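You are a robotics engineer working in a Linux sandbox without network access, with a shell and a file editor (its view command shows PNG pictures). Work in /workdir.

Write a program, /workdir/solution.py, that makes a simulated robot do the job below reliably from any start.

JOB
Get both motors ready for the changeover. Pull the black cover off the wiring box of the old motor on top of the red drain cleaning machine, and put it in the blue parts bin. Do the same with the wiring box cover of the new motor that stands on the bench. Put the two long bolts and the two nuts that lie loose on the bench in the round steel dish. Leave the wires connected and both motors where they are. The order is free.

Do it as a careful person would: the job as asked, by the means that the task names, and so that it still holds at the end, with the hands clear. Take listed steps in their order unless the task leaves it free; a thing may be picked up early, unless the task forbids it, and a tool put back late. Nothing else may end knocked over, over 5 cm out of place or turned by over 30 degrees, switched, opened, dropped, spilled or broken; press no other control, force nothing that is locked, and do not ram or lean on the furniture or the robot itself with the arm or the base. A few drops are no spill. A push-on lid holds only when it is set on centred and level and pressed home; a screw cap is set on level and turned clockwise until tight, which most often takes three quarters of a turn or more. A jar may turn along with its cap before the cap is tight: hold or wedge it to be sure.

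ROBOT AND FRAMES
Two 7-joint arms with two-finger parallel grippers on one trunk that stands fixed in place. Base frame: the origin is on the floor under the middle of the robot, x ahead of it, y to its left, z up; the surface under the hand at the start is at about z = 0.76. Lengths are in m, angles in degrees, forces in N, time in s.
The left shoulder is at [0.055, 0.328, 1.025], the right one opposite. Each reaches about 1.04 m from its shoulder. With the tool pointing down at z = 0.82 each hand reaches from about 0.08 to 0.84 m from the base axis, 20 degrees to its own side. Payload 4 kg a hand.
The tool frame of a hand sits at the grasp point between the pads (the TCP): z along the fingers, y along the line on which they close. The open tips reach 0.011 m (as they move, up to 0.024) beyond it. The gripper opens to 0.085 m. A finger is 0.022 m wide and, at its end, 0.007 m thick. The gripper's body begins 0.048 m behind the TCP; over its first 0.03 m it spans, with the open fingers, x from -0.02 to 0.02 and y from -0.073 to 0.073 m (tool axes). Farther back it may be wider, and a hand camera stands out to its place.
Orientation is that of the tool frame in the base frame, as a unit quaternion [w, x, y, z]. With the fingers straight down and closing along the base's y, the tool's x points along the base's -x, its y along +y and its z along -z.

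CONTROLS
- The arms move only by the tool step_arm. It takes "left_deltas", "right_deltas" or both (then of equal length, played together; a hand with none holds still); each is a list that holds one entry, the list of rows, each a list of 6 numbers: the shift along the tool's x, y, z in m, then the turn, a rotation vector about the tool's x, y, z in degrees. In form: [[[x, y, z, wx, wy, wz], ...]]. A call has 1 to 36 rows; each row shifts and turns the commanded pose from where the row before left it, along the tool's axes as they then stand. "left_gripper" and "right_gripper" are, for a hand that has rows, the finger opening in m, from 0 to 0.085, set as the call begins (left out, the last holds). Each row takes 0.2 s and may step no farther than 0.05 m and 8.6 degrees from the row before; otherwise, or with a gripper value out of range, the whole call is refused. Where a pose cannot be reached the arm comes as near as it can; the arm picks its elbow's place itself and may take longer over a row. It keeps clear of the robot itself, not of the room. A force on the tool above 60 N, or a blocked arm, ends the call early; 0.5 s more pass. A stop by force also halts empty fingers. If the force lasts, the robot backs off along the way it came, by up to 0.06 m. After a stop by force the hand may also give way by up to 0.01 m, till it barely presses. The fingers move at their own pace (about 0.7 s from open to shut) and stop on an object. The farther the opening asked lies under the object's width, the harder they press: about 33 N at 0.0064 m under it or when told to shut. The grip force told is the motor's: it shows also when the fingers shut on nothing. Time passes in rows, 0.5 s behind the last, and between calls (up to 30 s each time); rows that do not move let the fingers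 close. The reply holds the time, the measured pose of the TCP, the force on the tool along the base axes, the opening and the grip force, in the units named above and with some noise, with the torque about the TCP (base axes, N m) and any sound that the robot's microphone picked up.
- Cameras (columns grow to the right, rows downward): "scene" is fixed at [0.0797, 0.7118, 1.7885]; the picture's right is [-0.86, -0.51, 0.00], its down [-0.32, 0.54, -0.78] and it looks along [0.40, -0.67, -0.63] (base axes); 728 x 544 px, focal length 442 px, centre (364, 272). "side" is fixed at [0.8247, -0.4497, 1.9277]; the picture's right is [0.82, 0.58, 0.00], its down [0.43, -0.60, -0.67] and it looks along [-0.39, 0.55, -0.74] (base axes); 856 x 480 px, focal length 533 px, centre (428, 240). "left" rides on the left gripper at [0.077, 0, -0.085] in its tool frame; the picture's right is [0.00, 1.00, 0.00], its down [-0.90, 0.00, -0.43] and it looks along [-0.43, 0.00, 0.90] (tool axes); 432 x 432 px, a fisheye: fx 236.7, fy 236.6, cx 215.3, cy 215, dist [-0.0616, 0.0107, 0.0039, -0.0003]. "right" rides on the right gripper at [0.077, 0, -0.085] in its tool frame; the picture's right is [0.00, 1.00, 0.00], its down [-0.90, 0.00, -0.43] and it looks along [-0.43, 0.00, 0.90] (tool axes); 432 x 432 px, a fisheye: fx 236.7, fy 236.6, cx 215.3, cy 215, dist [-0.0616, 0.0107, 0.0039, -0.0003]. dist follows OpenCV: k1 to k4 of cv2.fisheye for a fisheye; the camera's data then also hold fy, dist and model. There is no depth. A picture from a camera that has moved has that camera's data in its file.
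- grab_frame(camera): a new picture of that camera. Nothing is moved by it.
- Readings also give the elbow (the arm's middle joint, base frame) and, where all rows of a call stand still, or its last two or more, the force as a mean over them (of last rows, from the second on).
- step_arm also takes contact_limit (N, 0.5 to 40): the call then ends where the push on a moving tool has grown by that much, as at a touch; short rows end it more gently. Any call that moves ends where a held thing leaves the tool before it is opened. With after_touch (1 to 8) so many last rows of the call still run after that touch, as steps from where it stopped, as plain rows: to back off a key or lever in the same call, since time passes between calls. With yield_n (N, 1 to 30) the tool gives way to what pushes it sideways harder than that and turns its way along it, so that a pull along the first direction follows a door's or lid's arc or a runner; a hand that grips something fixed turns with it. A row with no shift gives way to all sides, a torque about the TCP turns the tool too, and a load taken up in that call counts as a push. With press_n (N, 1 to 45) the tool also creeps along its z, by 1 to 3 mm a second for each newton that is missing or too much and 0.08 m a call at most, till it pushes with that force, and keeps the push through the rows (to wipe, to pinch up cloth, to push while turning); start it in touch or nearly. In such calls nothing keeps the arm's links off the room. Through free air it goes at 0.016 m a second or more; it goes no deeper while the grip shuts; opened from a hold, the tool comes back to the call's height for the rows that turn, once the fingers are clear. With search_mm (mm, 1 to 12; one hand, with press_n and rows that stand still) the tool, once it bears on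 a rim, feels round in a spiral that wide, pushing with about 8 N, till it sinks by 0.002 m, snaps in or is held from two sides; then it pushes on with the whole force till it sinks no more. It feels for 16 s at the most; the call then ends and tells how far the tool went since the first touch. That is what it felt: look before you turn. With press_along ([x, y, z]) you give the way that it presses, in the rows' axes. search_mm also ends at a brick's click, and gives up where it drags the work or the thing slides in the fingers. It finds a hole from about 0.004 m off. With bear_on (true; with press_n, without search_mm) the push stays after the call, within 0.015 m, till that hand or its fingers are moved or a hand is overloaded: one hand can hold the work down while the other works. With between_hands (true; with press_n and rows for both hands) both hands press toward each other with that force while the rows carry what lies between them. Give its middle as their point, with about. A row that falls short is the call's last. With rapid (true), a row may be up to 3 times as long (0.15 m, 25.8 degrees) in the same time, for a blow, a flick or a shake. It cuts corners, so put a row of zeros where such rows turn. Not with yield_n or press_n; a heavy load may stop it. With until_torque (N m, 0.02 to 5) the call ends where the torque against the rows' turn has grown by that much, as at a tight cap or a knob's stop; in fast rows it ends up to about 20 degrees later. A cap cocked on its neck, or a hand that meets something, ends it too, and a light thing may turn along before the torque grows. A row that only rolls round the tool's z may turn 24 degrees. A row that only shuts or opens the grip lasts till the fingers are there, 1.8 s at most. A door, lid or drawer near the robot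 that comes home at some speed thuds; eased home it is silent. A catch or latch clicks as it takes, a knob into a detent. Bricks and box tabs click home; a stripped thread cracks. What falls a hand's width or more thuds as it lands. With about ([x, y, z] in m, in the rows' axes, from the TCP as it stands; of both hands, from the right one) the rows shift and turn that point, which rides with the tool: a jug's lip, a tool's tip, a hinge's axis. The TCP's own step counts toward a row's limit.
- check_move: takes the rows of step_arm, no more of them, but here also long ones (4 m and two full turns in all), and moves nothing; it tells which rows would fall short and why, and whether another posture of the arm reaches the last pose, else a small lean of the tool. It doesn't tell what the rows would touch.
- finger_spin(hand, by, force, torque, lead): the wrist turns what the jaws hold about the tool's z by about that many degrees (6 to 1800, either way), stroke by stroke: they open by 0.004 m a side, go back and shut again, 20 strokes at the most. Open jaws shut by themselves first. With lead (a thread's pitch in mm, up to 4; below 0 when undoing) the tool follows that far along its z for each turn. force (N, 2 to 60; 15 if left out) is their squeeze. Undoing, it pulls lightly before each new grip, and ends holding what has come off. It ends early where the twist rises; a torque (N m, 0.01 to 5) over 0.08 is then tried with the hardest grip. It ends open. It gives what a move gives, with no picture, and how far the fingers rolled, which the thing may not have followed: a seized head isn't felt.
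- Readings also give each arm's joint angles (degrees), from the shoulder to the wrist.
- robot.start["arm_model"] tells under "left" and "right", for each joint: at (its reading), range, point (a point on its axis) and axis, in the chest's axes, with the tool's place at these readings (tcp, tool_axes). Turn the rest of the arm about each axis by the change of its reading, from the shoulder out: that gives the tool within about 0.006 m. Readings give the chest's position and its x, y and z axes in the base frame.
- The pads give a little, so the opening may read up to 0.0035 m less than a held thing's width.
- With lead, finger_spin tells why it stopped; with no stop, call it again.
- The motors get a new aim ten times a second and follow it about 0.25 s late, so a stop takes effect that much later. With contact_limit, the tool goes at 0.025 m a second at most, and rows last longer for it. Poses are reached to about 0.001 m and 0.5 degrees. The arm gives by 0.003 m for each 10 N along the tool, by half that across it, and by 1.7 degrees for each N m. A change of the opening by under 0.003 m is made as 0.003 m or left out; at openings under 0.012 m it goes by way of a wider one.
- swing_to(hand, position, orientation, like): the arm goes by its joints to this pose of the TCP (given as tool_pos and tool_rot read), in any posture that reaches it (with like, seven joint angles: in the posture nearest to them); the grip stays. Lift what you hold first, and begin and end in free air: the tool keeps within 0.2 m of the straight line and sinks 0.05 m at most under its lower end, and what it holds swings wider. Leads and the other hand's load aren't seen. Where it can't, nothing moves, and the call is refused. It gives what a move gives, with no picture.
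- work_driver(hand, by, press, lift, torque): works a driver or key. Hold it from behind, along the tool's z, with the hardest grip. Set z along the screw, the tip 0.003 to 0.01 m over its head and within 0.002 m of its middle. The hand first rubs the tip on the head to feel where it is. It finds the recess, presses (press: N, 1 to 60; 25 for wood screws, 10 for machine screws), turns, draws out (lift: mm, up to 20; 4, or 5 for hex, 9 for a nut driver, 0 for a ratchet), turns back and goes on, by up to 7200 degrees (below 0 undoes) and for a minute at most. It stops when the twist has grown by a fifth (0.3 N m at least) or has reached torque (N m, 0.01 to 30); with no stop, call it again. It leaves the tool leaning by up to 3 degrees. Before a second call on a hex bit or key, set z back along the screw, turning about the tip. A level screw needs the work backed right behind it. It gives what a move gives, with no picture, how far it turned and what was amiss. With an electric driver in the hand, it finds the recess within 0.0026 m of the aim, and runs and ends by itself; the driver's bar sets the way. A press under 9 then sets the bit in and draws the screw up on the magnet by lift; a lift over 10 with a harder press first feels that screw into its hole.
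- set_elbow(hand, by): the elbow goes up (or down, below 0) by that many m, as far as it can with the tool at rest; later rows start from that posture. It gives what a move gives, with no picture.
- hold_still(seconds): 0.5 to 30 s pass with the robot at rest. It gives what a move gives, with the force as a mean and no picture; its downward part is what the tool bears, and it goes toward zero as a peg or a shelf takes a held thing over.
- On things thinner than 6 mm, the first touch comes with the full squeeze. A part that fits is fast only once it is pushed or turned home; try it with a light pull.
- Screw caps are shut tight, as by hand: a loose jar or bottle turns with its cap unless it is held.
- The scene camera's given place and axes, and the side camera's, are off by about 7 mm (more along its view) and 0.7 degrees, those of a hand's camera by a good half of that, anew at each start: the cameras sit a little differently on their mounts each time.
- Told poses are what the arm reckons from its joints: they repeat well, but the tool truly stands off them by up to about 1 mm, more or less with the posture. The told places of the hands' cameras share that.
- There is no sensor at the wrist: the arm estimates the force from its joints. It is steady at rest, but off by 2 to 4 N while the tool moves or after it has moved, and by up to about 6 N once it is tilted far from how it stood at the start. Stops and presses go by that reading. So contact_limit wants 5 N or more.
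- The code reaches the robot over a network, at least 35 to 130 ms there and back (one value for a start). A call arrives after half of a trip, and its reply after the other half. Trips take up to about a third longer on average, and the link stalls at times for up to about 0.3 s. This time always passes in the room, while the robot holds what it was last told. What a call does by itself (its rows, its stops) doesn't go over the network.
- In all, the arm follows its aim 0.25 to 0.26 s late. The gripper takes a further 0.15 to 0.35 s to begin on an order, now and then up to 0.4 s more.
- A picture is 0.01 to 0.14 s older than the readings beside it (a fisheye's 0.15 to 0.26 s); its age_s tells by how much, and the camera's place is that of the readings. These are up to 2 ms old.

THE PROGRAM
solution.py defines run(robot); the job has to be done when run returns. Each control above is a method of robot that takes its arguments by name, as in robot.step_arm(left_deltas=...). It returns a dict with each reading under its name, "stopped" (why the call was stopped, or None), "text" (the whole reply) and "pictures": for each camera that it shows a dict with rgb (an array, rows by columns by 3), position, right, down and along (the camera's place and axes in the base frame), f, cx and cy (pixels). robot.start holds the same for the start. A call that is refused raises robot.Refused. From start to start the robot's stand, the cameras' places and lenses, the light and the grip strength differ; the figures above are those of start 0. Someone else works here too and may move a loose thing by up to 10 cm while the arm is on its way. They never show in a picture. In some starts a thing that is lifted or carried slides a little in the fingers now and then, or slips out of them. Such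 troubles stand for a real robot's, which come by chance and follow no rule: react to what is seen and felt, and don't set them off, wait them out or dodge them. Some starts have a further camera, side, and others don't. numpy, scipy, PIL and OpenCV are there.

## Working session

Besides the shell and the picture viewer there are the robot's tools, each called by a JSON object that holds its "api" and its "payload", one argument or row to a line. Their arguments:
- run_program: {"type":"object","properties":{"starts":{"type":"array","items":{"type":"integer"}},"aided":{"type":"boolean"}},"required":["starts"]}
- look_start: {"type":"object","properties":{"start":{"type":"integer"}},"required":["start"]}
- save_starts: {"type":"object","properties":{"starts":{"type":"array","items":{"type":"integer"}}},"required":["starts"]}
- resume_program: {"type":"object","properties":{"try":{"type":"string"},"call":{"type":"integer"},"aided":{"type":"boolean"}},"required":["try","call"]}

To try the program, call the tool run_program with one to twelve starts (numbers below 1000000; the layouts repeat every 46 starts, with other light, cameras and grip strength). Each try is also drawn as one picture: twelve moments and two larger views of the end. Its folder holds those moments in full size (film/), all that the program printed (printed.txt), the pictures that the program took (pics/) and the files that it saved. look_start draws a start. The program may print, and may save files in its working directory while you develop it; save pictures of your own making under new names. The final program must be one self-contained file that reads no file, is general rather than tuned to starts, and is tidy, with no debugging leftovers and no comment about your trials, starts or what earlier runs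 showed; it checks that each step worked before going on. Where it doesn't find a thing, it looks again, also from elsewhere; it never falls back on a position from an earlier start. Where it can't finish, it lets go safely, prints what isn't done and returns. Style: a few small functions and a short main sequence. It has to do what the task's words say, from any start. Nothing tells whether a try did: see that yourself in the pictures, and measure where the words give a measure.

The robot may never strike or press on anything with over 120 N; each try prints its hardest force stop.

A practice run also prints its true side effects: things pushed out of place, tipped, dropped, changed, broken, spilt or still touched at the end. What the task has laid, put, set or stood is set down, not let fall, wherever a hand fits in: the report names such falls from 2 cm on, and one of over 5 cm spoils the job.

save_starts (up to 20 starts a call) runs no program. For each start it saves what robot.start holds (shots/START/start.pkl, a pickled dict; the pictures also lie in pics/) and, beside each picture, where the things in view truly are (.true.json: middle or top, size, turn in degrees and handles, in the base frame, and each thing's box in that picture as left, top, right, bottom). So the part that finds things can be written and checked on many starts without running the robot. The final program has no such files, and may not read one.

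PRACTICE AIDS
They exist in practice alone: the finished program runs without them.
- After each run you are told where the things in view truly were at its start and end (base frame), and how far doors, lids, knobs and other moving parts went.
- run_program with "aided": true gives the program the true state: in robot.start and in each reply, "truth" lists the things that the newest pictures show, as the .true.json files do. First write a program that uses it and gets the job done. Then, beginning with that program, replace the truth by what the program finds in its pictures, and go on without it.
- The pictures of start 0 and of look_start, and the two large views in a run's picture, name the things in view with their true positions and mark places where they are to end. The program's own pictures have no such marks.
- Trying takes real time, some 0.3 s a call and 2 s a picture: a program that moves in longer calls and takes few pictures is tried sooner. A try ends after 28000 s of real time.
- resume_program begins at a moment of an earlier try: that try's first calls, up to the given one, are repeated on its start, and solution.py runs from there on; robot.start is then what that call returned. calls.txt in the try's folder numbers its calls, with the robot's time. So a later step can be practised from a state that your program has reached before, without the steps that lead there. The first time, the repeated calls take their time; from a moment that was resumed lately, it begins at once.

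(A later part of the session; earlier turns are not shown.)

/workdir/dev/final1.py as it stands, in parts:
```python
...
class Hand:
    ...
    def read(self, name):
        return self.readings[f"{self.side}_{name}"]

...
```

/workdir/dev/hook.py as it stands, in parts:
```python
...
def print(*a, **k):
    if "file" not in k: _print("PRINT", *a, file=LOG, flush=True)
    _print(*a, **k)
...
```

{"api": "run_program", "payload": {
  "starts": [101,102,103,104,105,106,107,108,109,110,111,112]
}}

```text
start 101: the program ran to its end; ended at 357 s after 204 calls; force stops 0; side effects: none; picture: runs/037_start101/film.png
truly, at the start (base frame, m): bolt bin top [0.42, 0.25, 0.764], turned -90.0 degrees; bolt middle [0.38, 0.07, 0.769], turned -90.0 degrees; steel parts dish middle [0.39, -0.07, 0.777], turned -90.0 degrees; bolt middle [0.46, 0.08, 0.769], turned -90.0 degrees; nut middle [0.53, 0.04, 0.764], turned -90.0 degrees; nut middle [0.52, -0.05, 0.764], turned -90.0 degrees; new motor direction switch middle [0.404, -0.27, 0.909], turned to -0.0 degrees (shut -24.0, open 24.0); new motor box cover middle [0.368, -0.275, 0.862], turned -90.0 degrees; new motor reset button middle [0.466, -0.186, 0.885], slid to -0.0 (shut 0.0, open 0.003); new motor middle [0.462, -0.279, 0.838], turned -90.0 degrees; new motor pulley middle [0.48, -0.409, 0.835], turned to 0.0 degrees (shut 0.0, open 360.0); bolt bin middle [0.42, 0.25, 0.822], turned -90.0 degrees; old motor hose barb middle [0.75, 0.211, 1.211], turned to -0.0 degrees (shut 0.0, open 3.0); machine cord middle [0.667, -0.249, 0.846]; old motor box cover middle [0.736, 0.157, 1.261], turned -96.0 degrees; nut driver middle [0.35, -0.56, 0.775], turned -90.0 degrees
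truly, at the end (base frame, m): bolt bin top [0.42, 0.25, 0.764], turned -90.0 degrees; bolt middle [0.406, -0.087, 0.78], turned 44.0 degrees; steel parts dish middle [0.39, -0.07, 0.777], turned -90.0 degrees; bolt middle [0.376, -0.053, 0.78], turned 44.0 degrees; nut middle [0.369, -0.091, 0.775], turned -15.0 degrees; nut middle [0.41, -0.049, 0.775], turned -30.0 degrees; bolt bin middle [0.42, 0.25, 0.822], turned -90.0 degrees; new motor box cover middle [0.42, 0.249, 0.774], turned -90.0 degrees; old motor box cover middle [0.421, 0.248, 0.767], turned -91.0 degrees; new motor pulley middle [0.479, -0.409, 0.835], turned to 0.0 degrees (shut 0.0, open 360.0); new motor direction switch middle [0.404, -0.269, 0.909], turned to -0.0 degrees (shut -24.0, open 24.0); nut driver middle [0.35, -0.56, 0.775], turned -90.0 degrees; new motor blue wire middle [0.379, -0.297, 0.828]; green wire middle [0.746, 0.164, 1.245]; black wire middle [0.742, 0.142, 1.246]; black wire terminal middle [0.75, 0.18, 1.271], turned -53.0 degrees
truly, parts that move: new motor direction switch turns from -24 (shut) to 24 (open) degrees: -0 at the start, -0 to -0 on the way, -0 at the end; new motor reset button slides from 0 (shut) to 3 (open) mm: -0 at the start, -0 to -0 on the way, -0 at the end; new motor pulley turns from 0 (shut) to 360 (open) degrees: 0 at the start, 0 to 0 on the way, 0 at the end; old motor hose barb turns from 0 (shut) to 3 (open) degrees: -0 at the start, -0 to -0 on the way, -0 at the end; old motor direction switch turns from -24 (shut) to 24 (open) degrees: 0 at the start, 0 to 0 on the way, 0 at the end; guard clip bar turns from 0 (shut) to 0 (open) degrees: -0 at the start, -0 to -0 on the way, -0 at the end; pliers handle turns from 0 (shut) to 28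 (open) degrees: 0 at the start, 0 to 0 on the way, 0 at the end; folding handle turns from 0 (shut) to 180 (open) degrees: -0 at the start, -0 to -0 on the way, -0 at the end
nut: stopped in row 7 (left hand): the held thing left the tool; the commanded pose is now the measured one
All is put away.

start 102: the program ran to its end; ended at 311 s after 187 calls; force stops 0; side effects: none; picture: runs/037_start102/film.png
truly, at the start (base frame, m): bolt bin top [0.37, 0.2, 0.764], turned -90.0 degrees; bolt middle [0.33, 0.02, 0.769], turned -90.0 degrees; steel parts dish middle [0.34, -0.12, 0.777], turned -90.0 degrees; bolt middle [0.41, 0.03, 0.769], turned -90.0 degrees; nut middle [0.48, -0.01, 0.764], turned -90.0 degrees; nut middle [0.47, -0.1, 0.764], turned -90.0 degrees; new motor reset button middle [0.416, -0.236, 0.885], slid to -0.0 (shut 0.0, open 0.003); new motor box cover middle [0.318, -0.325, 0.862], turned -90.0 degrees; new motor middle [0.412, -0.329, 0.838], turned -90.0 degrees; new motor pulley middle [0.43, -0.459, 0.835], turned to 0.0 degrees (shut 0.0, open 360.0); bolt bin middle [0.37, 0.2, 0.822], turned -90.0 degrees; machine cord middle [0.617, -0.299, 0.846]; old motor hose barb middle [0.7, 0.161, 1.211], turned to -0.0 degrees (shut 0.0, open 3.0); old motor box cover middle [0.686, 0.107, 1.261], turned -96.0 degrees; front motor bolt middle [0.723, 0.102, 1.157], turned -96.0 degrees; air hose end middle [0.58, 0.411, 0.765], turned 103.0 degrees
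truly, at the end (base frame, m): bolt bin top [0.37, 0.2, 0.764], turned -90.0 degrees; bolt middle [0.346, -0.141, 0.78], turned -1.0 degrees; steel parts dish middle [0.34, -0.12, 0.777], turned -90.0 degrees; bolt middle [0.347, -0.098, 0.78], turned -1.0 degrees; nut middle [0.315, -0.12, 0.775], turned -26.0 degrees; nut middle [0.37, -0.12, 0.775], turned -60.0 degrees; new motor direction switch middle [0.354, -0.32, 0.909], turned to 0.0 degrees (shut -24.0, open 24.0); new motor pulley middle [0.43, -0.459, 0.835], turned to -0.0 degrees (shut 0.0, open 360.0); bolt bin middle [0.37, 0.2, 0.822], turned -90.0 degrees; old motor hose barb middle [0.7, 0.16, 1.211], turned to 0.0 degrees (shut 0.0, open 3.0); new motor box cover middle [0.369, 0.196, 0.774], turned -90.0 degrees; old motor box cover middle [0.369, 0.196, 0.767], turned -90.0 degrees; new motor blue wire middle [0.329, -0.348, 0.828]; nut driver middle [0.3, -0.61, 0.775], turned -90.0 degrees; green wire middle [0.696, 0.113, 1.245]; new motor middle [0.412, -0.329, 0.838], turned -90.0 degrees
truly, parts that move: new motor reset button slides from 0 (shut) to 3 (open) mm: -0 at the start, -0 to -0 on the way, -0 at the end; new motor pulley turns from 0 (shut) to 360 (open) degrees: 0 at the start, 0 to 0 on the way, -0 at the end; old motor hose barb turns from 0 (shut) to 3 (open) degrees: -0 at the start, -0 to -0 on the way, 0 at the end; old motor direction switch turns from -24 (shut) to 24 (open) degrees: 0 at the start, 0 to 0 on the way, 0 at the end; motor plate turns from 0 (shut) to 0 (open) degrees: -0 at the start, -0 to -0 on the way, -0 at the end; pliers handle turns from 0 (shut) to 28 (open) degrees: 0 at the start, 0 to 0 on the way, 0 at the end; new motor hose barb turns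 from 0 (shut) to 3 (open) degrees: -0 at the start, -0 to -0 on the way, -0 at the end; folding handle turns from 0 (shut) to 180 (open) degrees: -0 at the start, -0 to -0 on the way, -0 at the end
All is put away.

start 103: the program ran to its end; ended at 385 s after 220 calls; force stops 0; side effects: none; picture: runs/037_start103/film.png
truly, at the start (base frame, m): bolt bin top [0.42, 0.3, 0.764], turned -90.0 degrees; bolt middle [0.38, 0.12, 0.769], turned -90.0 degrees; steel parts dish middle [0.39, -0.02, 0.777], turned -90.0 degrees; bolt middle [0.46, 0.13, 0.769], turned -90.0 degrees; nut middle [0.53, 0.09, 0.764], turned -90.0 degrees; nut middle [0.52, 0.0, 0.764], turned -90.0 degrees; new motor direction switch middle [0.404, -0.22, 0.909], turned to -0.0 degrees (shut -24.0, open 24.0); new motor box cover middle [0.368, -0.225, 0.862], turned -90.0 degrees; new motor pulley middle [0.48, -0.359, 0.835], turned to 0.0 degrees (shut 0.0, open 360.0); new motor reset button middle [0.466, -0.136, 0.885], slid to -0.0 (shut 0.0, open 0.003); new motor middle [0.462, -0.229, 0.838], turned -90.0 degrees; bolt bin middle [0.42, 0.3, 0.822], turned -90.0 degrees; nut driver middle [0.35, -0.51, 0.775], turned -90.0 degrees; old motor box cover middle [0.736, 0.207, 1.261], turned -96.0 degrees; front motor bolt middle [0.773, 0.202, 1.157], turned -96.0 degrees; machine cord middle [0.667, -0.199, 0.846]
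truly, at the end (base frame, m): bolt bin top [0.42, 0.3, 0.764], turned -90.0 degrees; bolt middle [0.412, -0.033, 0.78], turned 44.0 degrees; steel parts dish middle [0.39, -0.02, 0.777], turned -90.0 degrees; bolt middle [0.381, -0.001, 0.78], turned 44.0 degrees; nut middle [0.373, -0.04, 0.775], turned 46.0 degrees; nut middle [0.412, -0.001, 0.775], turned 72.0 degrees; bolt bin middle [0.42, 0.3, 0.822], turned -90.0 degrees; new motor box cover middle [0.422, 0.295, 0.774], turned -89.0 degrees; old motor box cover middle [0.422, 0.301, 0.767], turned -89.0 degrees; nut driver middle [0.35, -0.51, 0.775], turned -90.0 degrees; new motor pulley middle [0.48, -0.359, 0.835], turned to 0.0 degrees (shut 0.0, open 360.0); green wire middle [0.746, 0.213, 1.245]; black wire middle [0.742, 0.192, 1.246]; white wire middle [0.751, 0.191, 1.236]; new motor direction switch middle [0.404, -0.22, 0.909], turned to -0.0 degrees (shut -24.0, open 24.0); front motor bolt middle [0.773, 0.202, 1.157], turned -96.0 degrees
truly, parts that move: new motor direction switch turns from -24 (shut) to 24 (open) degrees: -0 at the start, -0 to -0 on the way, -0 at the end; new motor pulley turns from 0 (shut) to 360 (open) degrees: 0 at the start, 0 to 0 on the way, 0 at the end; new motor reset button slides from 0 (shut) to 3 (open) mm: -0 at the start, -0 to -0 on the way, -0 at the end; old motor direction switch turns from -24 (shut) to 24 (open) degrees: 0 at the start, 0 to 0 on the way, 0 at the end; motor plate turns from 0 (shut) to 0 (open) degrees: -0 at the start, -0 to -0 on the way, -0 at the end; guard clip bar turns from 0 (shut) to 0 (open) degrees: -0 at the start, -0 to -0 on the way, -0 at the end; pliers handle turns from 0 (shut) to 28 (open) degrees: 0 at the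 start, 0 to 0 on the way, 0 at the end; folding handle turns from 0 (shut) to 180 (open) degrees: -0 at the start, -0 to -0 on the way, -0 at the end
nut: the fingers missed it
nut: stopped in row 8 (left hand): the held thing left the tool; the commanded pose is now the measured one
All is put away.

start 104: the program ran to its end; ended at 330 s after 187 calls; force stops 0; side effects: none; picture: runs/037_start104/film.png
truly, at the start (base frame, m): bolt bin top [0.47, 0.25, 0.764], turned -90.0 degrees; bolt middle [0.43, 0.07, 0.769], turned -90.0 degrees; steel parts dish middle [0.44, -0.07, 0.777], turned -90.0 degrees; bolt middle [0.51, 0.08, 0.769], turned -90.0 degrees; nut middle [0.58, 0.04, 0.764], turned -90.0 degrees; nut middle [0.57, -0.05, 0.764], turned -90.0 degrees; new motor direction switch middle [0.454, -0.27, 0.909], turned to -0.0 degrees (shut -24.0, open 24.0); new motor box cover middle [0.418, -0.275, 0.862], turned -90.0 degrees; new motor reset button middle [0.516, -0.186, 0.885], slid to -0.0 (shut 0.0, open 0.003); new motor middle [0.512, -0.279, 0.838], turned -90.0 degrees; new motor pulley middle [0.53, -0.409, 0.835], turned to 0.0 degrees (shut 0.0, open 360.0); bolt bin middle [0.47, 0.25, 0.822], turned -90.0 degrees; nut driver middle [0.4, -0.56, 0.775], turned -90.0 degrees
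truly, at the end (base frame, m): bolt bin top [0.47, 0.25, 0.764], turned -90.0 degrees; bolt middle [0.46, -0.086, 0.78], turned 44.0 degrees; steel parts dish middle [0.44, -0.07, 0.777], turned -90.0 degrees; bolt middle [0.43, -0.054, 0.78], turned 44.0 degrees; nut middle [0.422, -0.091, 0.775], turned -15.0 degrees; nut middle [0.462, -0.053, 0.775], turned -15.0 degrees; bolt bin middle [0.47, 0.25, 0.822], turned -90.0 degrees; new motor box cover middle [0.469, 0.245, 0.774], turned -90.0 degrees; old motor box cover middle [0.469, 0.25, 0.767], turned -90.0 degrees; nut driver middle [0.4, -0.56, 0.775], turned -90.0 degrees; new motor pulley middle [0.53, -0.41, 0.835], turned to -0.0 degrees (shut 0.0, open 360.0); old motor hose barb middle [0.799, 0.21, 1.211], turned to -0.0 degrees (shut 0.0, open 3.0)
truly, parts that move: new motor direction switch turns from -24 (shut) to 24 (open) degrees: -0 at the start, -0 to -0 on the way, -0 at the end; new motor reset button slides from 0 (shut) to 3 (open) mm: -0 at the start, -0 to -0 on the way, -0 at the end; new motor pulley turns from 0 (shut) to 360 (open) degrees: 0 at the start, 0 to 0 on the way, -0 at the end; old motor hose barb turns from 0 (shut) to 3 (open) degrees: -0 at the start, -0 to -0 on the way, -0 at the end; old motor direction switch turns from -24 (shut) to 24 (open) degrees: 0 at the start, 0 to 0 on the way, 0 at the end; pliers handle turns from 0 (shut) to 28 (open) degrees: 0 at the start, 0 to 0 on the way, 0 at the end; folding handle turns from 0 (shut) to 180 (open) degrees: -0 at the start, -0 to -0 on the way, -0 at the end; cable drum turns from 0 (shut) to 360 (open) degrees: -0 at the start, -0 to -0 on the way, 0 at the end
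All is put away.

start 105: the program ran to its end; ended at 314 s after 187 calls; force stops 0; side effects: none; picture: runs/037_start105/film.png
truly, at the start (base frame, m): bolt bin top [0.42, 0.2, 0.764], turned -90.0 degrees; bolt middle [0.38, 0.02, 0.769], turned -90.0 degrees; steel parts dish middle [0.39, -0.12, 0.777], turned -90.0 degrees; bolt middle [0.46, 0.03, 0.769], turned -90.0 degrees; nut middle [0.53, -0.01, 0.764], turned -90.0 degrees; nut middle [0.52, -0.1, 0.764], turned -90.0 degrees; new motor direction switch middle [0.404, -0.32, 0.909], turned to -0.0 degrees (shut -24.0, open 24.0); new motor box cover middle [0.368, -0.325, 0.862], turned -90.0 degrees; new motor reset button middle [0.466, -0.236, 0.885], slid to -0.0 (shut 0.0, open 0.003); new motor middle [0.462, -0.329, 0.838], turned -90.0 degrees; new motor pulley middle [0.48, -0.459, 0.835], turned to 0.0 degrees (shut 0.0, open 360.0); bolt bin middle [0.42, 0.2, 0.822], turned -90.0 degrees; machine cord middle [0.667, -0.299, 0.846]; old motor hose barb middle [0.75, 0.161, 1.211], turned to -0.0 degrees (shut 0.0, open 3.0); old motor box cover middle [0.736, 0.107, 1.261], turned -96.0 degrees
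truly, at the end (base frame, m): old motor cover clip middle [0.733, 0.115, 1.227], turned to -0.0 degrees (shut 0.0, open 0.0); bolt bin top [0.42, 0.2, 0.764], turned -90.0 degrees; bolt middle [0.408, -0.136, 0.78], turned 44.0 degrees; steel parts dish middle [0.39, -0.12, 0.777], turned -90.0 degrees; bolt middle [0.377, -0.104, 0.78], turned 44.0 degrees; nut middle [0.372, -0.14, 0.775], turned 0.0 degrees; nut middle [0.409, -0.102, 0.775], turned -35.0 degrees; bolt bin middle [0.42, 0.2, 0.822], turned -90.0 degrees; new motor pulley middle [0.48, -0.459, 0.835], turned to 0.0 degrees (shut 0.0, open 360.0); new motor box cover middle [0.422, 0.2, 0.774], turned -90.0 degrees; old motor box cover middle [0.422, 0.2, 0.767], turned -90.0 degrees; new motor blue wire middle [0.379, -0.348, 0.828]; nut driver middle [0.35, -0.61, 0.775], turned -90.0 degrees; new motor blue wire terminal middle [0.368, -0.304, 0.829], turned 0.0 degrees; old motor hose barb middle [0.75, 0.16, 1.211], turned to 0.0 degrees (shut 0.0, open 3.0); new motor middle [0.462, -0.329, 0.838], turned -90.0 degrees
truly, parts that move: new motor direction switch turns from -24 (shut) to 24 (open) degrees: -0 at the start, -0 to -0 on the way, -0 at the end; new motor reset button slides from 0 (shut) to 3 (open) mm: -0 at the start, -0 to -0 on the way, -0 at the end; new motor pulley turns from 0 (shut) to 360 (open) degrees: 0 at the start, 0 to 0 on the way, 0 at the end; old motor hose barb turns from 0 (shut) to 3 (open) degrees: -0 at the start, -0 to -0 on the way, 0 at the end; old motor direction switch turns from -24 (shut) to 24 (open) degrees: 0 at the start, 0 to 0 on the way, 0 at the end; motor plate turns from 0 (shut) to 0 (open) degrees: -0 at the start, -0 to -0 on the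 way, -0 at the end; pliers handle turns from 0 (shut) to 28 (open) degrees: 0 at the start, 0 to 0 on the way, 0 at the end; folding handle turns from 0 (shut) to 180 (open) degrees: -0 at the start, -0 to -0 on the way, -0 at the end
All is put away.

start 106: the program ran to its end; ended at 316 s after 187 calls; force stops 0; side effects: none; picture: runs/037_start106/film.png
truly, at the start (base frame, m): bolt bin top [0.42, 0.25, 0.764], turned -90.0 degrees; bolt middle [0.38, 0.07, 0.769], turned -90.0 degrees; steel parts dish middle [0.39, -0.07, 0.777], turned -90.0 degrees; bolt middle [0.46, 0.08, 0.769], turned -90.0 degrees; nut middle [0.53, 0.04, 0.764], turned -90.0 degrees; nut middle [0.52, -0.05, 0.764], turned -90.0 degrees; new motor direction switch middle [0.404, -0.27, 0.909], turned to -0.0 degrees (shut -24.0, open 24.0); new motor box cover middle [0.368, -0.275, 0.862], turned -90.0 degrees; new motor reset button middle [0.466, -0.186, 0.885], slid to -0.0 (shut 0.0, open 0.003); new motor middle [0.462, -0.279, 0.838], turned -90.0 degrees; new motor pulley middle [0.48, -0.409, 0.835], turned to 0.0 degrees (shut 0.0, open 360.0); bolt bin middle [0.42, 0.25, 0.822], turned -90.0 degrees; machine cord middle [0.667, -0.249, 0.846]; old motor box cover middle [0.736, 0.157, 1.261], turned -96.0 degrees; nut driver middle [0.35, -0.56, 0.775], turned -90.0 degrees
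truly, at the end (base frame, m): bolt bin top [0.42, 0.25, 0.764], turned -90.0 degrees; bolt middle [0.41, -0.081, 0.78], turned 44.0 degrees; steel parts dish middle [0.39, -0.07, 0.777], turned -90.0 degrees; bolt middle [0.378, -0.052, 0.78], turned 44.0 degrees; nut middle [0.373, -0.087, 0.775], turned -16.0 degrees; nut middle [0.41, -0.05, 0.775], turned -42.0 degrees; bolt bin middle [0.42, 0.25, 0.822], turned -90.0 degrees; new motor box cover middle [0.421, 0.246, 0.774], turned -91.0 degrees; old motor box cover middle [0.42, 0.25, 0.767], turned -90.0 degrees; new motor direction switch middle [0.404, -0.27, 0.909], turned to -0.0 degrees (shut -24.0, open 24.0); new motor pulley middle [0.48, -0.41, 0.835], turned to 0.0 degrees (shut 0.0, open 360.0); nut driver middle [0.35, -0.56, 0.775], turned -90.0 degrees; green wire middle [0.746, 0.164, 1.245]; new motor middle [0.462, -0.279, 0.838], turned -90.0 degrees
truly, parts that move: new motor direction switch turns from -24 (shut) to 24 (open) degrees: -0 at the start, -0 to -0 on the way, -0 at the end; new motor reset button slides from 0 (shut) to 3 (open) mm: -0 at the start, -0 to -0 on the way, -0 at the end; new motor pulley turns from 0 (shut) to 360 (open) degrees: 0 at the start, 0 to 0 on the way, 0 at the end; old motor direction switch turns from -24 (shut) to 24 (open) degrees: 0 at the start, 0 to 0 on the way, 0 at the end; motor plate turns from 0 (shut) to 0 (open) degrees: -0 at the start, -0 to -0 on the way, -0 at the end; old motor reset button slides from 0 (shut) to 3 (open) mm: -0 at the start, -0 to -0 on the way, -0 at the end; pliers handle turns from 0 (shut) to 28 (open) degrees: 0 at the start, 0 to 0 on the way, 0 at the end; folding handle turns from 0 (shut) to 180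 (open) degrees: -0 at the start, -0 to -0 on the way, -0 at the end
All is put away.

start 107: the program ran to its end; ended at 330 s after 187 calls; force stops 0; side effects: none; picture: runs/037_start107/film.png
truly, at the start (base frame, m): bolt bin top [0.37, 0.2, 0.764], turned -90.0 degrees; bolt middle [0.33, 0.02, 0.769], turned -90.0 degrees; steel parts dish middle [0.34, -0.12, 0.777], turned -90.0 degrees; bolt middle [0.41, 0.03, 0.769], turned -90.0 degrees; nut middle [0.48, -0.01, 0.764], turned -90.0 degrees; nut middle [0.47, -0.1, 0.764], turned -90.0 degrees; new motor direction switch middle [0.354, -0.32, 0.909], turned to -0.0 degrees (shut -24.0, open 24.0); new motor reset button middle [0.416, -0.236, 0.885], slid to -0.0 (shut 0.0, open 0.003); new motor box cover middle [0.318, -0.325, 0.862], turned -90.0 degrees; new motor middle [0.412, -0.329, 0.838], turned -90.0 degrees; new motor pulley middle [0.43, -0.459, 0.835], turned to 0.0 degrees (shut 0.0, open 360.0); bolt bin middle [0.37, 0.2, 0.822], turned -90.0 degrees; machine cord middle [0.617, -0.299, 0.846]; old motor hose barb middle [0.7, 0.161, 1.211], turned to -0.0 degrees (shut 0.0, open 3.0); old motor box cover middle [0.686, 0.107, 1.261], turned -96.0 degrees; air hose end middle [0.58, 0.411, 0.765], turned 103.0 degrees
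truly, at the end (base frame, m): bolt bin top [0.37, 0.2, 0.764], turned -90.0 degrees; bolt middle [0.359, -0.132, 0.78], turned 44.0 degrees; steel parts dish middle [0.34, -0.12, 0.777], turned -90.0 degrees; bolt middle [0.33, -0.101, 0.78], turned 44.0 degrees; nut middle [0.32, -0.141, 0.775], turned -15.0 degrees; nut middle [0.36, -0.101, 0.775], turned -15.0 degrees; new motor direction switch middle [0.354, -0.32, 0.909], turned to 0.0 degrees (shut -24.0, open 24.0); new motor pulley middle [0.43, -0.459, 0.835], turned to 0.0 degrees (shut 0.0, open 360.0); bolt bin middle [0.37, 0.2, 0.822], turned -90.0 degrees; old motor hose barb middle [0.7, 0.161, 1.211], turned to 0.0 degrees (shut 0.0, open 3.0); new motor box cover middle [0.371, 0.195, 0.774], turned -90.0 degrees; old motor box cover middle [0.371, 0.2, 0.767], turned -90.0 degrees; new motor blue wire middle [0.329, -0.348, 0.828]; nut driver middle [0.3, -0.61, 0.775], turned -90.0 degrees; green wire middle [0.696, 0.114, 1.245]; new motor middle [0.412, -0.329, 0.838], turned -90.0 degrees
truly, parts that move: new motor direction switch turns from -24 (shut) to 24 (open) degrees: -0 at the start, -0 to -0 on the way, 0 at the end; new motor reset button slides from 0 (shut) to 3 (open) mm: -0 at the start, -0 to -0 on the way, -0 at the end; new motor pulley turns from 0 (shut) to 360 (open) degrees: 0 at the start, 0 to 0 on the way, 0 at the end; old motor hose barb turns from 0 (shut) to 3 (open) degrees: -0 at the start, -0 to -0 on the way, 0 at the end; old motor direction switch turns from -24 (shut) to 24 (open) degrees: 0 at the start, 0 to 0 on the way, 0 at the end; motor plate turns from 0 (shut) to 0 (open) degrees: -0 at the start, -0 to -0 on the way, -0 at the end; new motor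 hose barb turns from 0 (shut) to 3 (open) degrees: -0 at the start, -0 to -0 on the way, -0 at the end; folding handle turns from 0 (shut) to 180 (open) degrees: -0 at the start, -0 to -0 on the way, -0 at the end
All is put away.

start 108: the program ran to its end; ended at 350 s after 203 calls; force stops 0; side effects: none; picture: runs/037_start108/film.png
truly, at the start (base frame, m): bolt bin top [0.42, 0.3, 0.764], turned -90.0 degrees; bolt middle [0.38, 0.12, 0.769], turned -90.0 degrees; steel parts dish middle [0.39, -0.02, 0.777], turned -90.0 degrees; bolt middle [0.46, 0.13, 0.769], turned -90.0 degrees; nut middle [0.53, 0.09, 0.764], turned -90.0 degrees; nut middle [0.52, 0.0, 0.764], turned -90.0 degrees; new motor direction switch middle [0.404, -0.22, 0.909], turned to -0.0 degrees (shut -24.0, open 24.0); new motor box cover middle [0.368, -0.225, 0.862], turned -90.0 degrees; new motor pulley middle [0.48, -0.359, 0.835], turned to 0.0 degrees (shut 0.0, open 360.0); new motor reset button middle [0.466, -0.136, 0.885], slid to -0.0 (shut 0.0, open 0.003); new motor middle [0.462, -0.229, 0.838], turned -90.0 degrees; bolt bin middle [0.42, 0.3, 0.822], turned -90.0 degrees; nut driver middle [0.35, -0.51, 0.775], turned -90.0 degrees; old motor box cover middle [0.736, 0.207, 1.261], turned -96.0 degrees; front motor bolt middle [0.773, 0.202, 1.157], turned -96.0 degrees; machine cord middle [0.667, -0.199, 0.846]
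truly, at the end (base frame, m): bolt bin top [0.42, 0.3, 0.764], turned -90.0 degrees; bolt middle [0.394, -0.043, 0.78], turned -1.0 degrees; steel parts dish middle [0.39, -0.02, 0.777], turned -90.0 degrees; bolt middle [0.391, 0.001, 0.78], turned -1.0 degrees; nut middle [0.364, -0.021, 0.775], turned -61.0 degrees; nut middle [0.419, -0.02, 0.775], turned -59.0 degrees; bolt bin middle [0.42, 0.3, 0.822], turned -90.0 degrees; new motor box cover middle [0.419, 0.294, 0.774], turned -90.0 degrees; old motor box cover middle [0.423, 0.298, 0.767], turned -89.0 degrees; nut driver middle [0.35, -0.51, 0.775], turned -90.0 degrees; new motor pulley middle [0.48, -0.359, 0.835], turned to 0.0 degrees (shut 0.0, open 360.0); green wire middle [0.745, 0.213, 1.245]; black wire middle [0.742, 0.192, 1.246]; white wire middle [0.751, 0.191, 1.236]; new motor direction switch middle [0.404, -0.22, 0.909], turned to 0.0 degrees (shut -24.0, open 24.0); front motor bolt middle [0.773, 0.202, 1.157], turned -96.0 degrees
truly, parts that move: new motor direction switch turns from -24 (shut) to 24 (open) degrees: -0 at the start, -0 to -0 on the way, 0 at the end; new motor pulley turns from 0 (shut) to 360 (open) degrees: 0 at the start, 0 to 0 on the way, 0 at the end; new motor reset button slides from 0 (shut) to 3 (open) mm: -0 at the start, -0 to -0 on the way, -0 at the end; old motor direction switch turns from -24 (shut) to 24 (open) degrees: 0 at the start, 0 to 0 on the way, 0 at the end; motor plate turns from 0 (shut) to 0 (open) degrees: -0 at the start, -0 to -0 on the way, -0 at the end; guard clip bar turns from 0 (shut) to 0 (open) degrees: -0 at the start, -0 to -0 on the way, -0 at the end; old motor hose barb turns from 0 (shut) to 3 (open) degrees: -0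 at the start, -0 to -0 on the way, -0 at the end; pliers handle turns from 0 (shut) to 28 (open) degrees: 0 at the start, 0 to 0 on the way, 0 at the end
nut: the fingers missed it
All is put away.

start 109: the program ran to its end; ended at 313 s after 187 calls; force stops 0; side effects: none; picture: runs/037_start109/film.png
truly, at the start (base frame, m): bolt bin top [0.47, 0.25, 0.764], turned -90.0 degrees; bolt middle [0.43, 0.07, 0.769], turned -90.0 degrees; steel parts dish middle [0.44, -0.07, 0.777], turned -90.0 degrees; bolt middle [0.51, 0.08, 0.769], turned -90.0 degrees; nut middle [0.58, 0.04, 0.764], turned -90.0 degrees; nut middle [0.57, -0.05, 0.764], turned -90.0 degrees; new motor direction switch middle [0.454, -0.27, 0.909], turned to -0.0 degrees (shut -24.0, open 24.0); new motor box cover middle [0.418, -0.275, 0.862], turned -90.0 degrees; new motor reset button middle [0.516, -0.186, 0.885], slid to -0.0 (shut 0.0, open 0.003); new motor middle [0.512, -0.279, 0.838], turned -90.0 degrees; new motor pulley middle [0.53, -0.409, 0.835], turned to 0.0 degrees (shut 0.0, open 360.0); bolt bin middle [0.47, 0.25, 0.822], turned -90.0 degrees; nut driver middle [0.4, -0.56, 0.775], turned -90.0 degrees
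truly, at the end (base frame, m): bolt bin top [0.47, 0.25, 0.764], turned -90.0 degrees; bolt middle [0.458, -0.081, 0.78], turned 44.0 degrees; steel parts dish middle [0.44, -0.07, 0.777], turned -90.0 degrees; bolt middle [0.428, -0.05, 0.78], turned 44.0 degrees; nut middle [0.42, -0.089, 0.775], turned -16.0 degrees; nut middle [0.461, -0.047, 0.775], turned -15.0 degrees; bolt bin middle [0.47, 0.25, 0.822], turned -90.0 degrees; new motor box cover middle [0.47, 0.248, 0.774], turned -90.0 degrees; old motor box cover middle [0.468, 0.251, 0.767], turned -90.0 degrees; nut driver middle [0.4, -0.56, 0.775], turned -90.0 degrees; new motor pulley middle [0.53, -0.409, 0.835], turned to 0.0 degrees (shut 0.0, open 360.0)
truly, parts that move: new motor direction switch turns from -24 (shut) to 24 (open) degrees: -0 at the start, -0 to -0 on the way, -0 at the end; new motor reset button slides from 0 (shut) to 3 (open) mm: -0 at the start, -0 to -0 on the way, -0 at the end; new motor pulley turns from 0 (shut) to 360 (open) degrees: 0 at the start, 0 to 0 on the way, 0 at the end; old motor direction switch turns from -24 (shut) to 24 (open) degrees: 0 at the start, 0 to 0 on the way, 0 at the end; pliers handle turns from 0 (shut) to 28 (open) degrees: 0 at the start, 0 to 0 on the way, 0 at the end; folding handle turns from 0 (shut) to 180 (open) degrees: -0 at the start, -0 to -0 on the way, -0 at the end; cable drum turns from 0 (shut) to 360 (open) degrees: -0 at the start, -0 to -0 on the way, -0 at the end; old motor reset button slides from 0 (shut) to 3 (open) mm: -0 at the start, -0 to -0 on the way, -0 at the end
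All is put away.

start 110: the program ran to its end; ended at 309 s after 187 calls; force stops 0; side effects: none; picture: runs/037_start110/film.png
truly, at the start (base frame, m): bolt bin top [0.42, 0.2, 0.764], turned -90.0 degrees; bolt middle [0.38, 0.02, 0.769], turned -90.0 degrees; steel parts dish middle [0.39, -0.12, 0.777], turned -90.0 degrees; bolt middle [0.46, 0.03, 0.769], turned -90.0 degrees; nut middle [0.53, -0.01, 0.764], turned -90.0 degrees; nut middle [0.52, -0.1, 0.764], turned -90.0 degrees; new motor direction switch middle [0.404, -0.32, 0.909], turned to -0.0 degrees (shut -24.0, open 24.0); new motor box cover middle [0.368, -0.325, 0.862], turned -90.0 degrees; new motor reset button middle [0.466, -0.236, 0.885], slid to -0.0 (shut 0.0, open 0.003); new motor middle [0.462, -0.329, 0.838], turned -90.0 degrees; new motor pulley middle [0.48, -0.459, 0.835], turned to 0.0 degrees (shut 0.0, open 360.0); bolt bin middle [0.42, 0.2, 0.822], turned -90.0 degrees; machine cord middle [0.667, -0.299, 0.846]; old motor box cover middle [0.736, 0.107, 1.261], turned -96.0 degrees
truly, at the end (base frame, m): bolt bin top [0.42, 0.2, 0.764], turned -90.0 degrees; bolt middle [0.395, -0.141, 0.78], turned -1.0 degrees; steel parts dish middle [0.39, -0.12, 0.777], turned -90.0 degrees; bolt middle [0.376, -0.102, 0.784], turned 44.0 degrees; nut middle [0.365, -0.118, 0.775], turned -60.0 degrees; nut middle [0.422, -0.119, 0.775], turned -79.0 degrees; bolt bin middle [0.42, 0.2, 0.822], turned -90.0 degrees; new motor pulley middle [0.48, -0.459, 0.835], turned to 0.0 degrees (shut 0.0, open 360.0); new motor box cover middle [0.421, 0.199, 0.774], turned -91.0 degrees; old motor box cover middle [0.419, 0.199, 0.767], turned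 -90.0 degrees; new motor blue wire middle [0.379, -0.348, 0.828]; nut driver middle [0.35, -0.61, 0.775], turned -90.0 degrees; new motor blue wire terminal middle [0.368, -0.304, 0.829], turned 0.0 degrees; new motor middle [0.462, -0.329, 0.838], turned -90.0 degrees; green wire middle [0.746, 0.114, 1.245]; black wire middle [0.742, 0.092, 1.246]
truly, parts that move: new motor direction switch turns from -24 (shut) to 24 (open) degrees: -0 at the start, -0 to -0 on the way, -0 at the end; new motor reset button slides from 0 (shut) to 3 (open) mm: -0 at the start, -0 to -0 on the way, -0 at the end; new motor pulley turns from 0 (shut) to 360 (open) degrees: 0 at the start, 0 to 0 on the way, 0 at the end; motor plate turns from 0 (shut) to 0 (open) degrees: -0 at the start, -0 to -0 on the way, -0 at the end; pliers handle turns from 0 (shut) to 28 (open) degrees: 0 at the start, 0 to 0 on the way, 0 at the end; folding handle turns from 0 (shut) to 180 (open) degrees: -0 at the start, -0 to -0 on the way, -0 at the end; guard clip bar turns from 0 (shut) to 0 (open) degrees: -0 at the start, -0 to -0 on the way, -0 at the end; cable drum turns from 0 (shut) to 360 (open) degrees: -0 at the start, -0 to -0 on the way, -0 at the end
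All is put away.

start 111: the program ran to its end; ended at 295 s after 181 calls; force stops 0; side effects: none; picture: runs/037_start111/film.png
truly, at the start (base frame, m): bolt bin top [0.42, 0.25, 0.764], turned -90.0 degrees; bolt middle [0.38, 0.07, 0.769], turned -90.0 degrees; steel parts dish middle [0.39, -0.07, 0.777], turned -90.0 degrees; bolt middle [0.46, 0.08, 0.769], turned -90.0 degrees; nut middle [0.53, 0.04, 0.764], turned -90.0 degrees; nut middle [0.52, -0.05, 0.764], turned -90.0 degrees; new motor direction switch middle [0.404, -0.27, 0.909], turned to -0.0 degrees (shut -24.0, open 24.0); new motor box cover middle [0.368, -0.275, 0.862], turned -90.0 degrees; new motor reset button middle [0.466, -0.186, 0.885], slid to -0.0 (shut 0.0, open 0.003); new motor middle [0.462, -0.279, 0.838], turned -90.0 degrees; new motor pulley middle [0.48, -0.409, 0.835], turned to 0.0 degrees (shut 0.0, open 360.0); bolt bin middle [0.42, 0.25, 0.822], turned -90.0 degrees; old motor hose barb middle [0.75, 0.211, 1.211], turned to -0.0 degrees (shut 0.0, open 3.0); machine cord middle [0.667, -0.249, 0.846]; old motor box cover middle [0.736, 0.157, 1.261], turned -96.0 degrees; nut driver middle [0.35, -0.56, 0.775], turned -90.0 degrees
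truly, at the end (base frame, m): bolt bin top [0.42, 0.25, 0.764], turned -90.0 degrees; bolt middle [0.395, -0.093, 0.78], turned -1.0 degrees; steel parts dish middle [0.39, -0.07, 0.777], turned -90.0 degrees; bolt middle [0.397, -0.049, 0.78], turned -1.0 degrees; nut middle [0.42, -0.071, 0.775], turned -42.0 degrees; nut middle [0.374, -0.07, 0.775], turned -61.0 degrees; bolt bin middle [0.42, 0.25, 0.822], turned -90.0 degrees; new motor box cover middle [0.422, 0.247, 0.774], turned -90.0 degrees; old motor box cover middle [0.422, 0.241, 0.767], turned -90.0 degrees; new motor pulley middle [0.48, -0.409, 0.835], turned to 0.0 degrees (shut 0.0, open 360.0); new motor direction switch middle [0.404, -0.27, 0.909], turned to 0.0 degrees (shut -24.0, open 24.0); nut driver middle [0.35, -0.56, 0.775], turned -90.0 degrees; old motor hose barb middle [0.75, 0.21, 1.211], turned to 0.0 degrees (shut 0.0, open 3.0); green wire middle [0.746, 0.163, 1.245]; black wire middle [0.742, 0.142, 1.246]; new motor middle [0.462, -0.279, 0.838], turned -90.0 degrees
truly, parts that move: new motor direction switch turns from -24 (shut) to 24 (open) degrees: -0 at the start, -0 to -0 on the way, 0 at the end; new motor reset button slides from 0 (shut) to 3 (open) mm: -0 at the start, -0 to -0 on the way, -0 at the end; new motor pulley turns from 0 (shut) to 360 (open) degrees: 0 at the start, 0 to 0 on the way, 0 at the end; old motor hose barb turns from 0 (shut) to 3 (open) degrees: -0 at the start, -0 to -0 on the way, 0 at the end; old motor direction switch turns from -24 (shut) to 24 (open) degrees: 0 at the start, 0 to 0 on the way, 0 at the end; motor plate turns from 0 (shut) to 0 (open) degrees: -0 at the start, -0 to -0 on the way, -0 at the end; guard clip bar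 turns from 0 (shut) to 0 (open) degrees: -0 at the start, -0 to -0 on the way, -0 at the end; pliers handle turns from 0 (shut) to 28 (open) degrees: 0 at the start, 0 to 0 on the way, 0 at the end
nut: stopped in row 7 (left hand): the held thing left the tool; the commanded pose is now the measured one
Not known to be put away: 1 nut(s)

start 112: the program ran to its end; ended at 317 s after 189 calls; force stops 0; side effects: none; picture: runs/037_start112/film.png
truly, at the start (base frame, m): bolt bin top [0.37, 0.2, 0.764], turned -90.0 degrees; bolt middle [0.33, 0.02, 0.769], turned -90.0 degrees; steel parts dish middle [0.34, -0.12, 0.777], turned -90.0 degrees; bolt middle [0.41, 0.03, 0.769], turned -90.0 degrees; nut middle [0.48, -0.01, 0.764], turned -90.0 degrees; nut middle [0.47, -0.1, 0.764], turned -90.0 degrees; new motor direction switch middle [0.354, -0.32, 0.909], turned to -0.0 degrees (shut -24.0, open 24.0); new motor reset button middle [0.416, -0.236, 0.885], slid to -0.0 (shut 0.0, open 0.003); new motor box cover middle [0.318, -0.325, 0.862], turned -90.0 degrees; new motor middle [0.412, -0.329, 0.838], turned -90.0 degrees; new motor pulley middle [0.43, -0.459, 0.835], turned to 0.0 degrees (shut 0.0, open 360.0); bolt bin middle [0.37, 0.2, 0.822], turned -90.0 degrees; machine cord middle [0.617, -0.299, 0.846]; old motor hose barb middle [0.7, 0.161, 1.211], turned to -0.0 degrees (shut 0.0, open 3.0); old motor box cover middle [0.686, 0.107, 1.261], turned -96.0 degrees; air hose end middle [0.58, 0.411, 0.765], turned 103.0 degrees
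truly, at the end (base frame, m): bolt bin top [0.37, 0.2, 0.764], turned -90.0 degrees; bolt middle [0.359, -0.133, 0.78], turned 44.0 degrees; steel parts dish middle [0.34, -0.12, 0.777], turned -90.0 degrees; bolt middle [0.329, -0.102, 0.78], turned 44.0 degrees; nut middle [0.322, -0.139, 0.775], turned 13.0 degrees; nut middle [0.362, -0.1, 0.775], turned 105.0 degrees; new motor direction switch middle [0.354, -0.32, 0.909], turned to -0.0 degrees (shut -24.0, open 24.0); bolt bin middle [0.37, 0.2, 0.822], turned -90.0 degrees; new motor pulley middle [0.43, -0.459, 0.835], turned to -0.0 degrees (shut 0.0, open 360.0); old motor hose barb middle [0.699, 0.16, 1.211], turned to -0.0 degrees (shut 0.0, open 3.0); new motor box cover middle [0.373, 0.203, 0.774], turned -90.0 degrees; old motor box cover middle [0.37, 0.197, 0.767], turned -90.0 degrees; new motor blue wire middle [0.329, -0.347, 0.828]; nut driver middle [0.3, -0.61, 0.775], turned -90.0 degrees; green wire middle [0.695, 0.113, 1.245]; new motor middle [0.412, -0.329, 0.838], turned -90.0 degrees
truly, parts that move: new motor direction switch turns from -24 (shut) to 24 (open) degrees: -0 at the start, -0 to -0 on the way, -0 at the end; new motor reset button slides from 0 (shut) to 3 (open) mm: -0 at the start, -0 to -0 on the way, -0 at the end; new motor pulley turns from 0 (shut) to 360 (open) degrees: 0 at the start, 0 to 0 on the way, -0 at the end; old motor hose barb turns from 0 (shut) to 3 (open) degrees: -0 at the start, -0 to -0 on the way, -0 at the end; old motor direction switch turns from -24 (shut) to 24 (open) degrees: 0 at the start, 0 to 0 on the way, 0 at the end; motor plate turns from 0 (shut) to 0 (open) degrees: -0 at the start, -0 to -0 on the way, -0 at the end;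 pliers handle turns from 0 (shut) to 28 (open) degrees: 0 at the start, 0 to 0 on the way, 0 at the end; new motor hose barb turns from 0 (shut) to 3 (open) degrees: -0 at the start, -0 to -0 on the way, -0 at the end
All is put away.
```

```bash
cd /workdir && cmp solution.py dev/final1.py && wc -l solution.py && python3 -c "import ast;ast.parse(open('solution.py').read());print('ok')" && grep -nE "open\(|pickle|truth|imwrite|np\.save|np\.load|note\(" solution.py; ls runs | tail -15; for d in runs/037_*; do echo "== $d"; cat $d/printed.txt; done
```

```text
1025 solution.py
ok
036_start31
036_start32
036_start33
037_start101
037_start102
037_start103
037_start104
037_start105
037_start106
037_start107
037_start108
037_start109
037_start110
037_start111
037_start112
== runs/037_start101
nut: stopped in row 7 (left hand): the held thing left the tool; the commanded pose is now the measured one
All is put away.
== runs/037_start102
All is put away.
== runs/037_start103
nut: the fingers missed it
nut: stopped in row 8 (left hand): the held thing left the tool; the commanded pose is now the measured one
All is put away.
== runs/037_start104
All is put away.
== runs/037_start105
All is put away.
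== runs/037_start106
All is put away.
== runs/037_start107
All is put away.
== runs/037_start108
nut: the fingers missed it
All is put away.
== runs/037_start109
All is put away.
== runs/037_start110
All is put away.
== runs/037_start111
nut: stopped in row 7 (left hand): the held thing left the tool; the commanded pose is now the measured one
Not known to be put away: 1 nut(s)
== runs/037_start112
All is put away.
```

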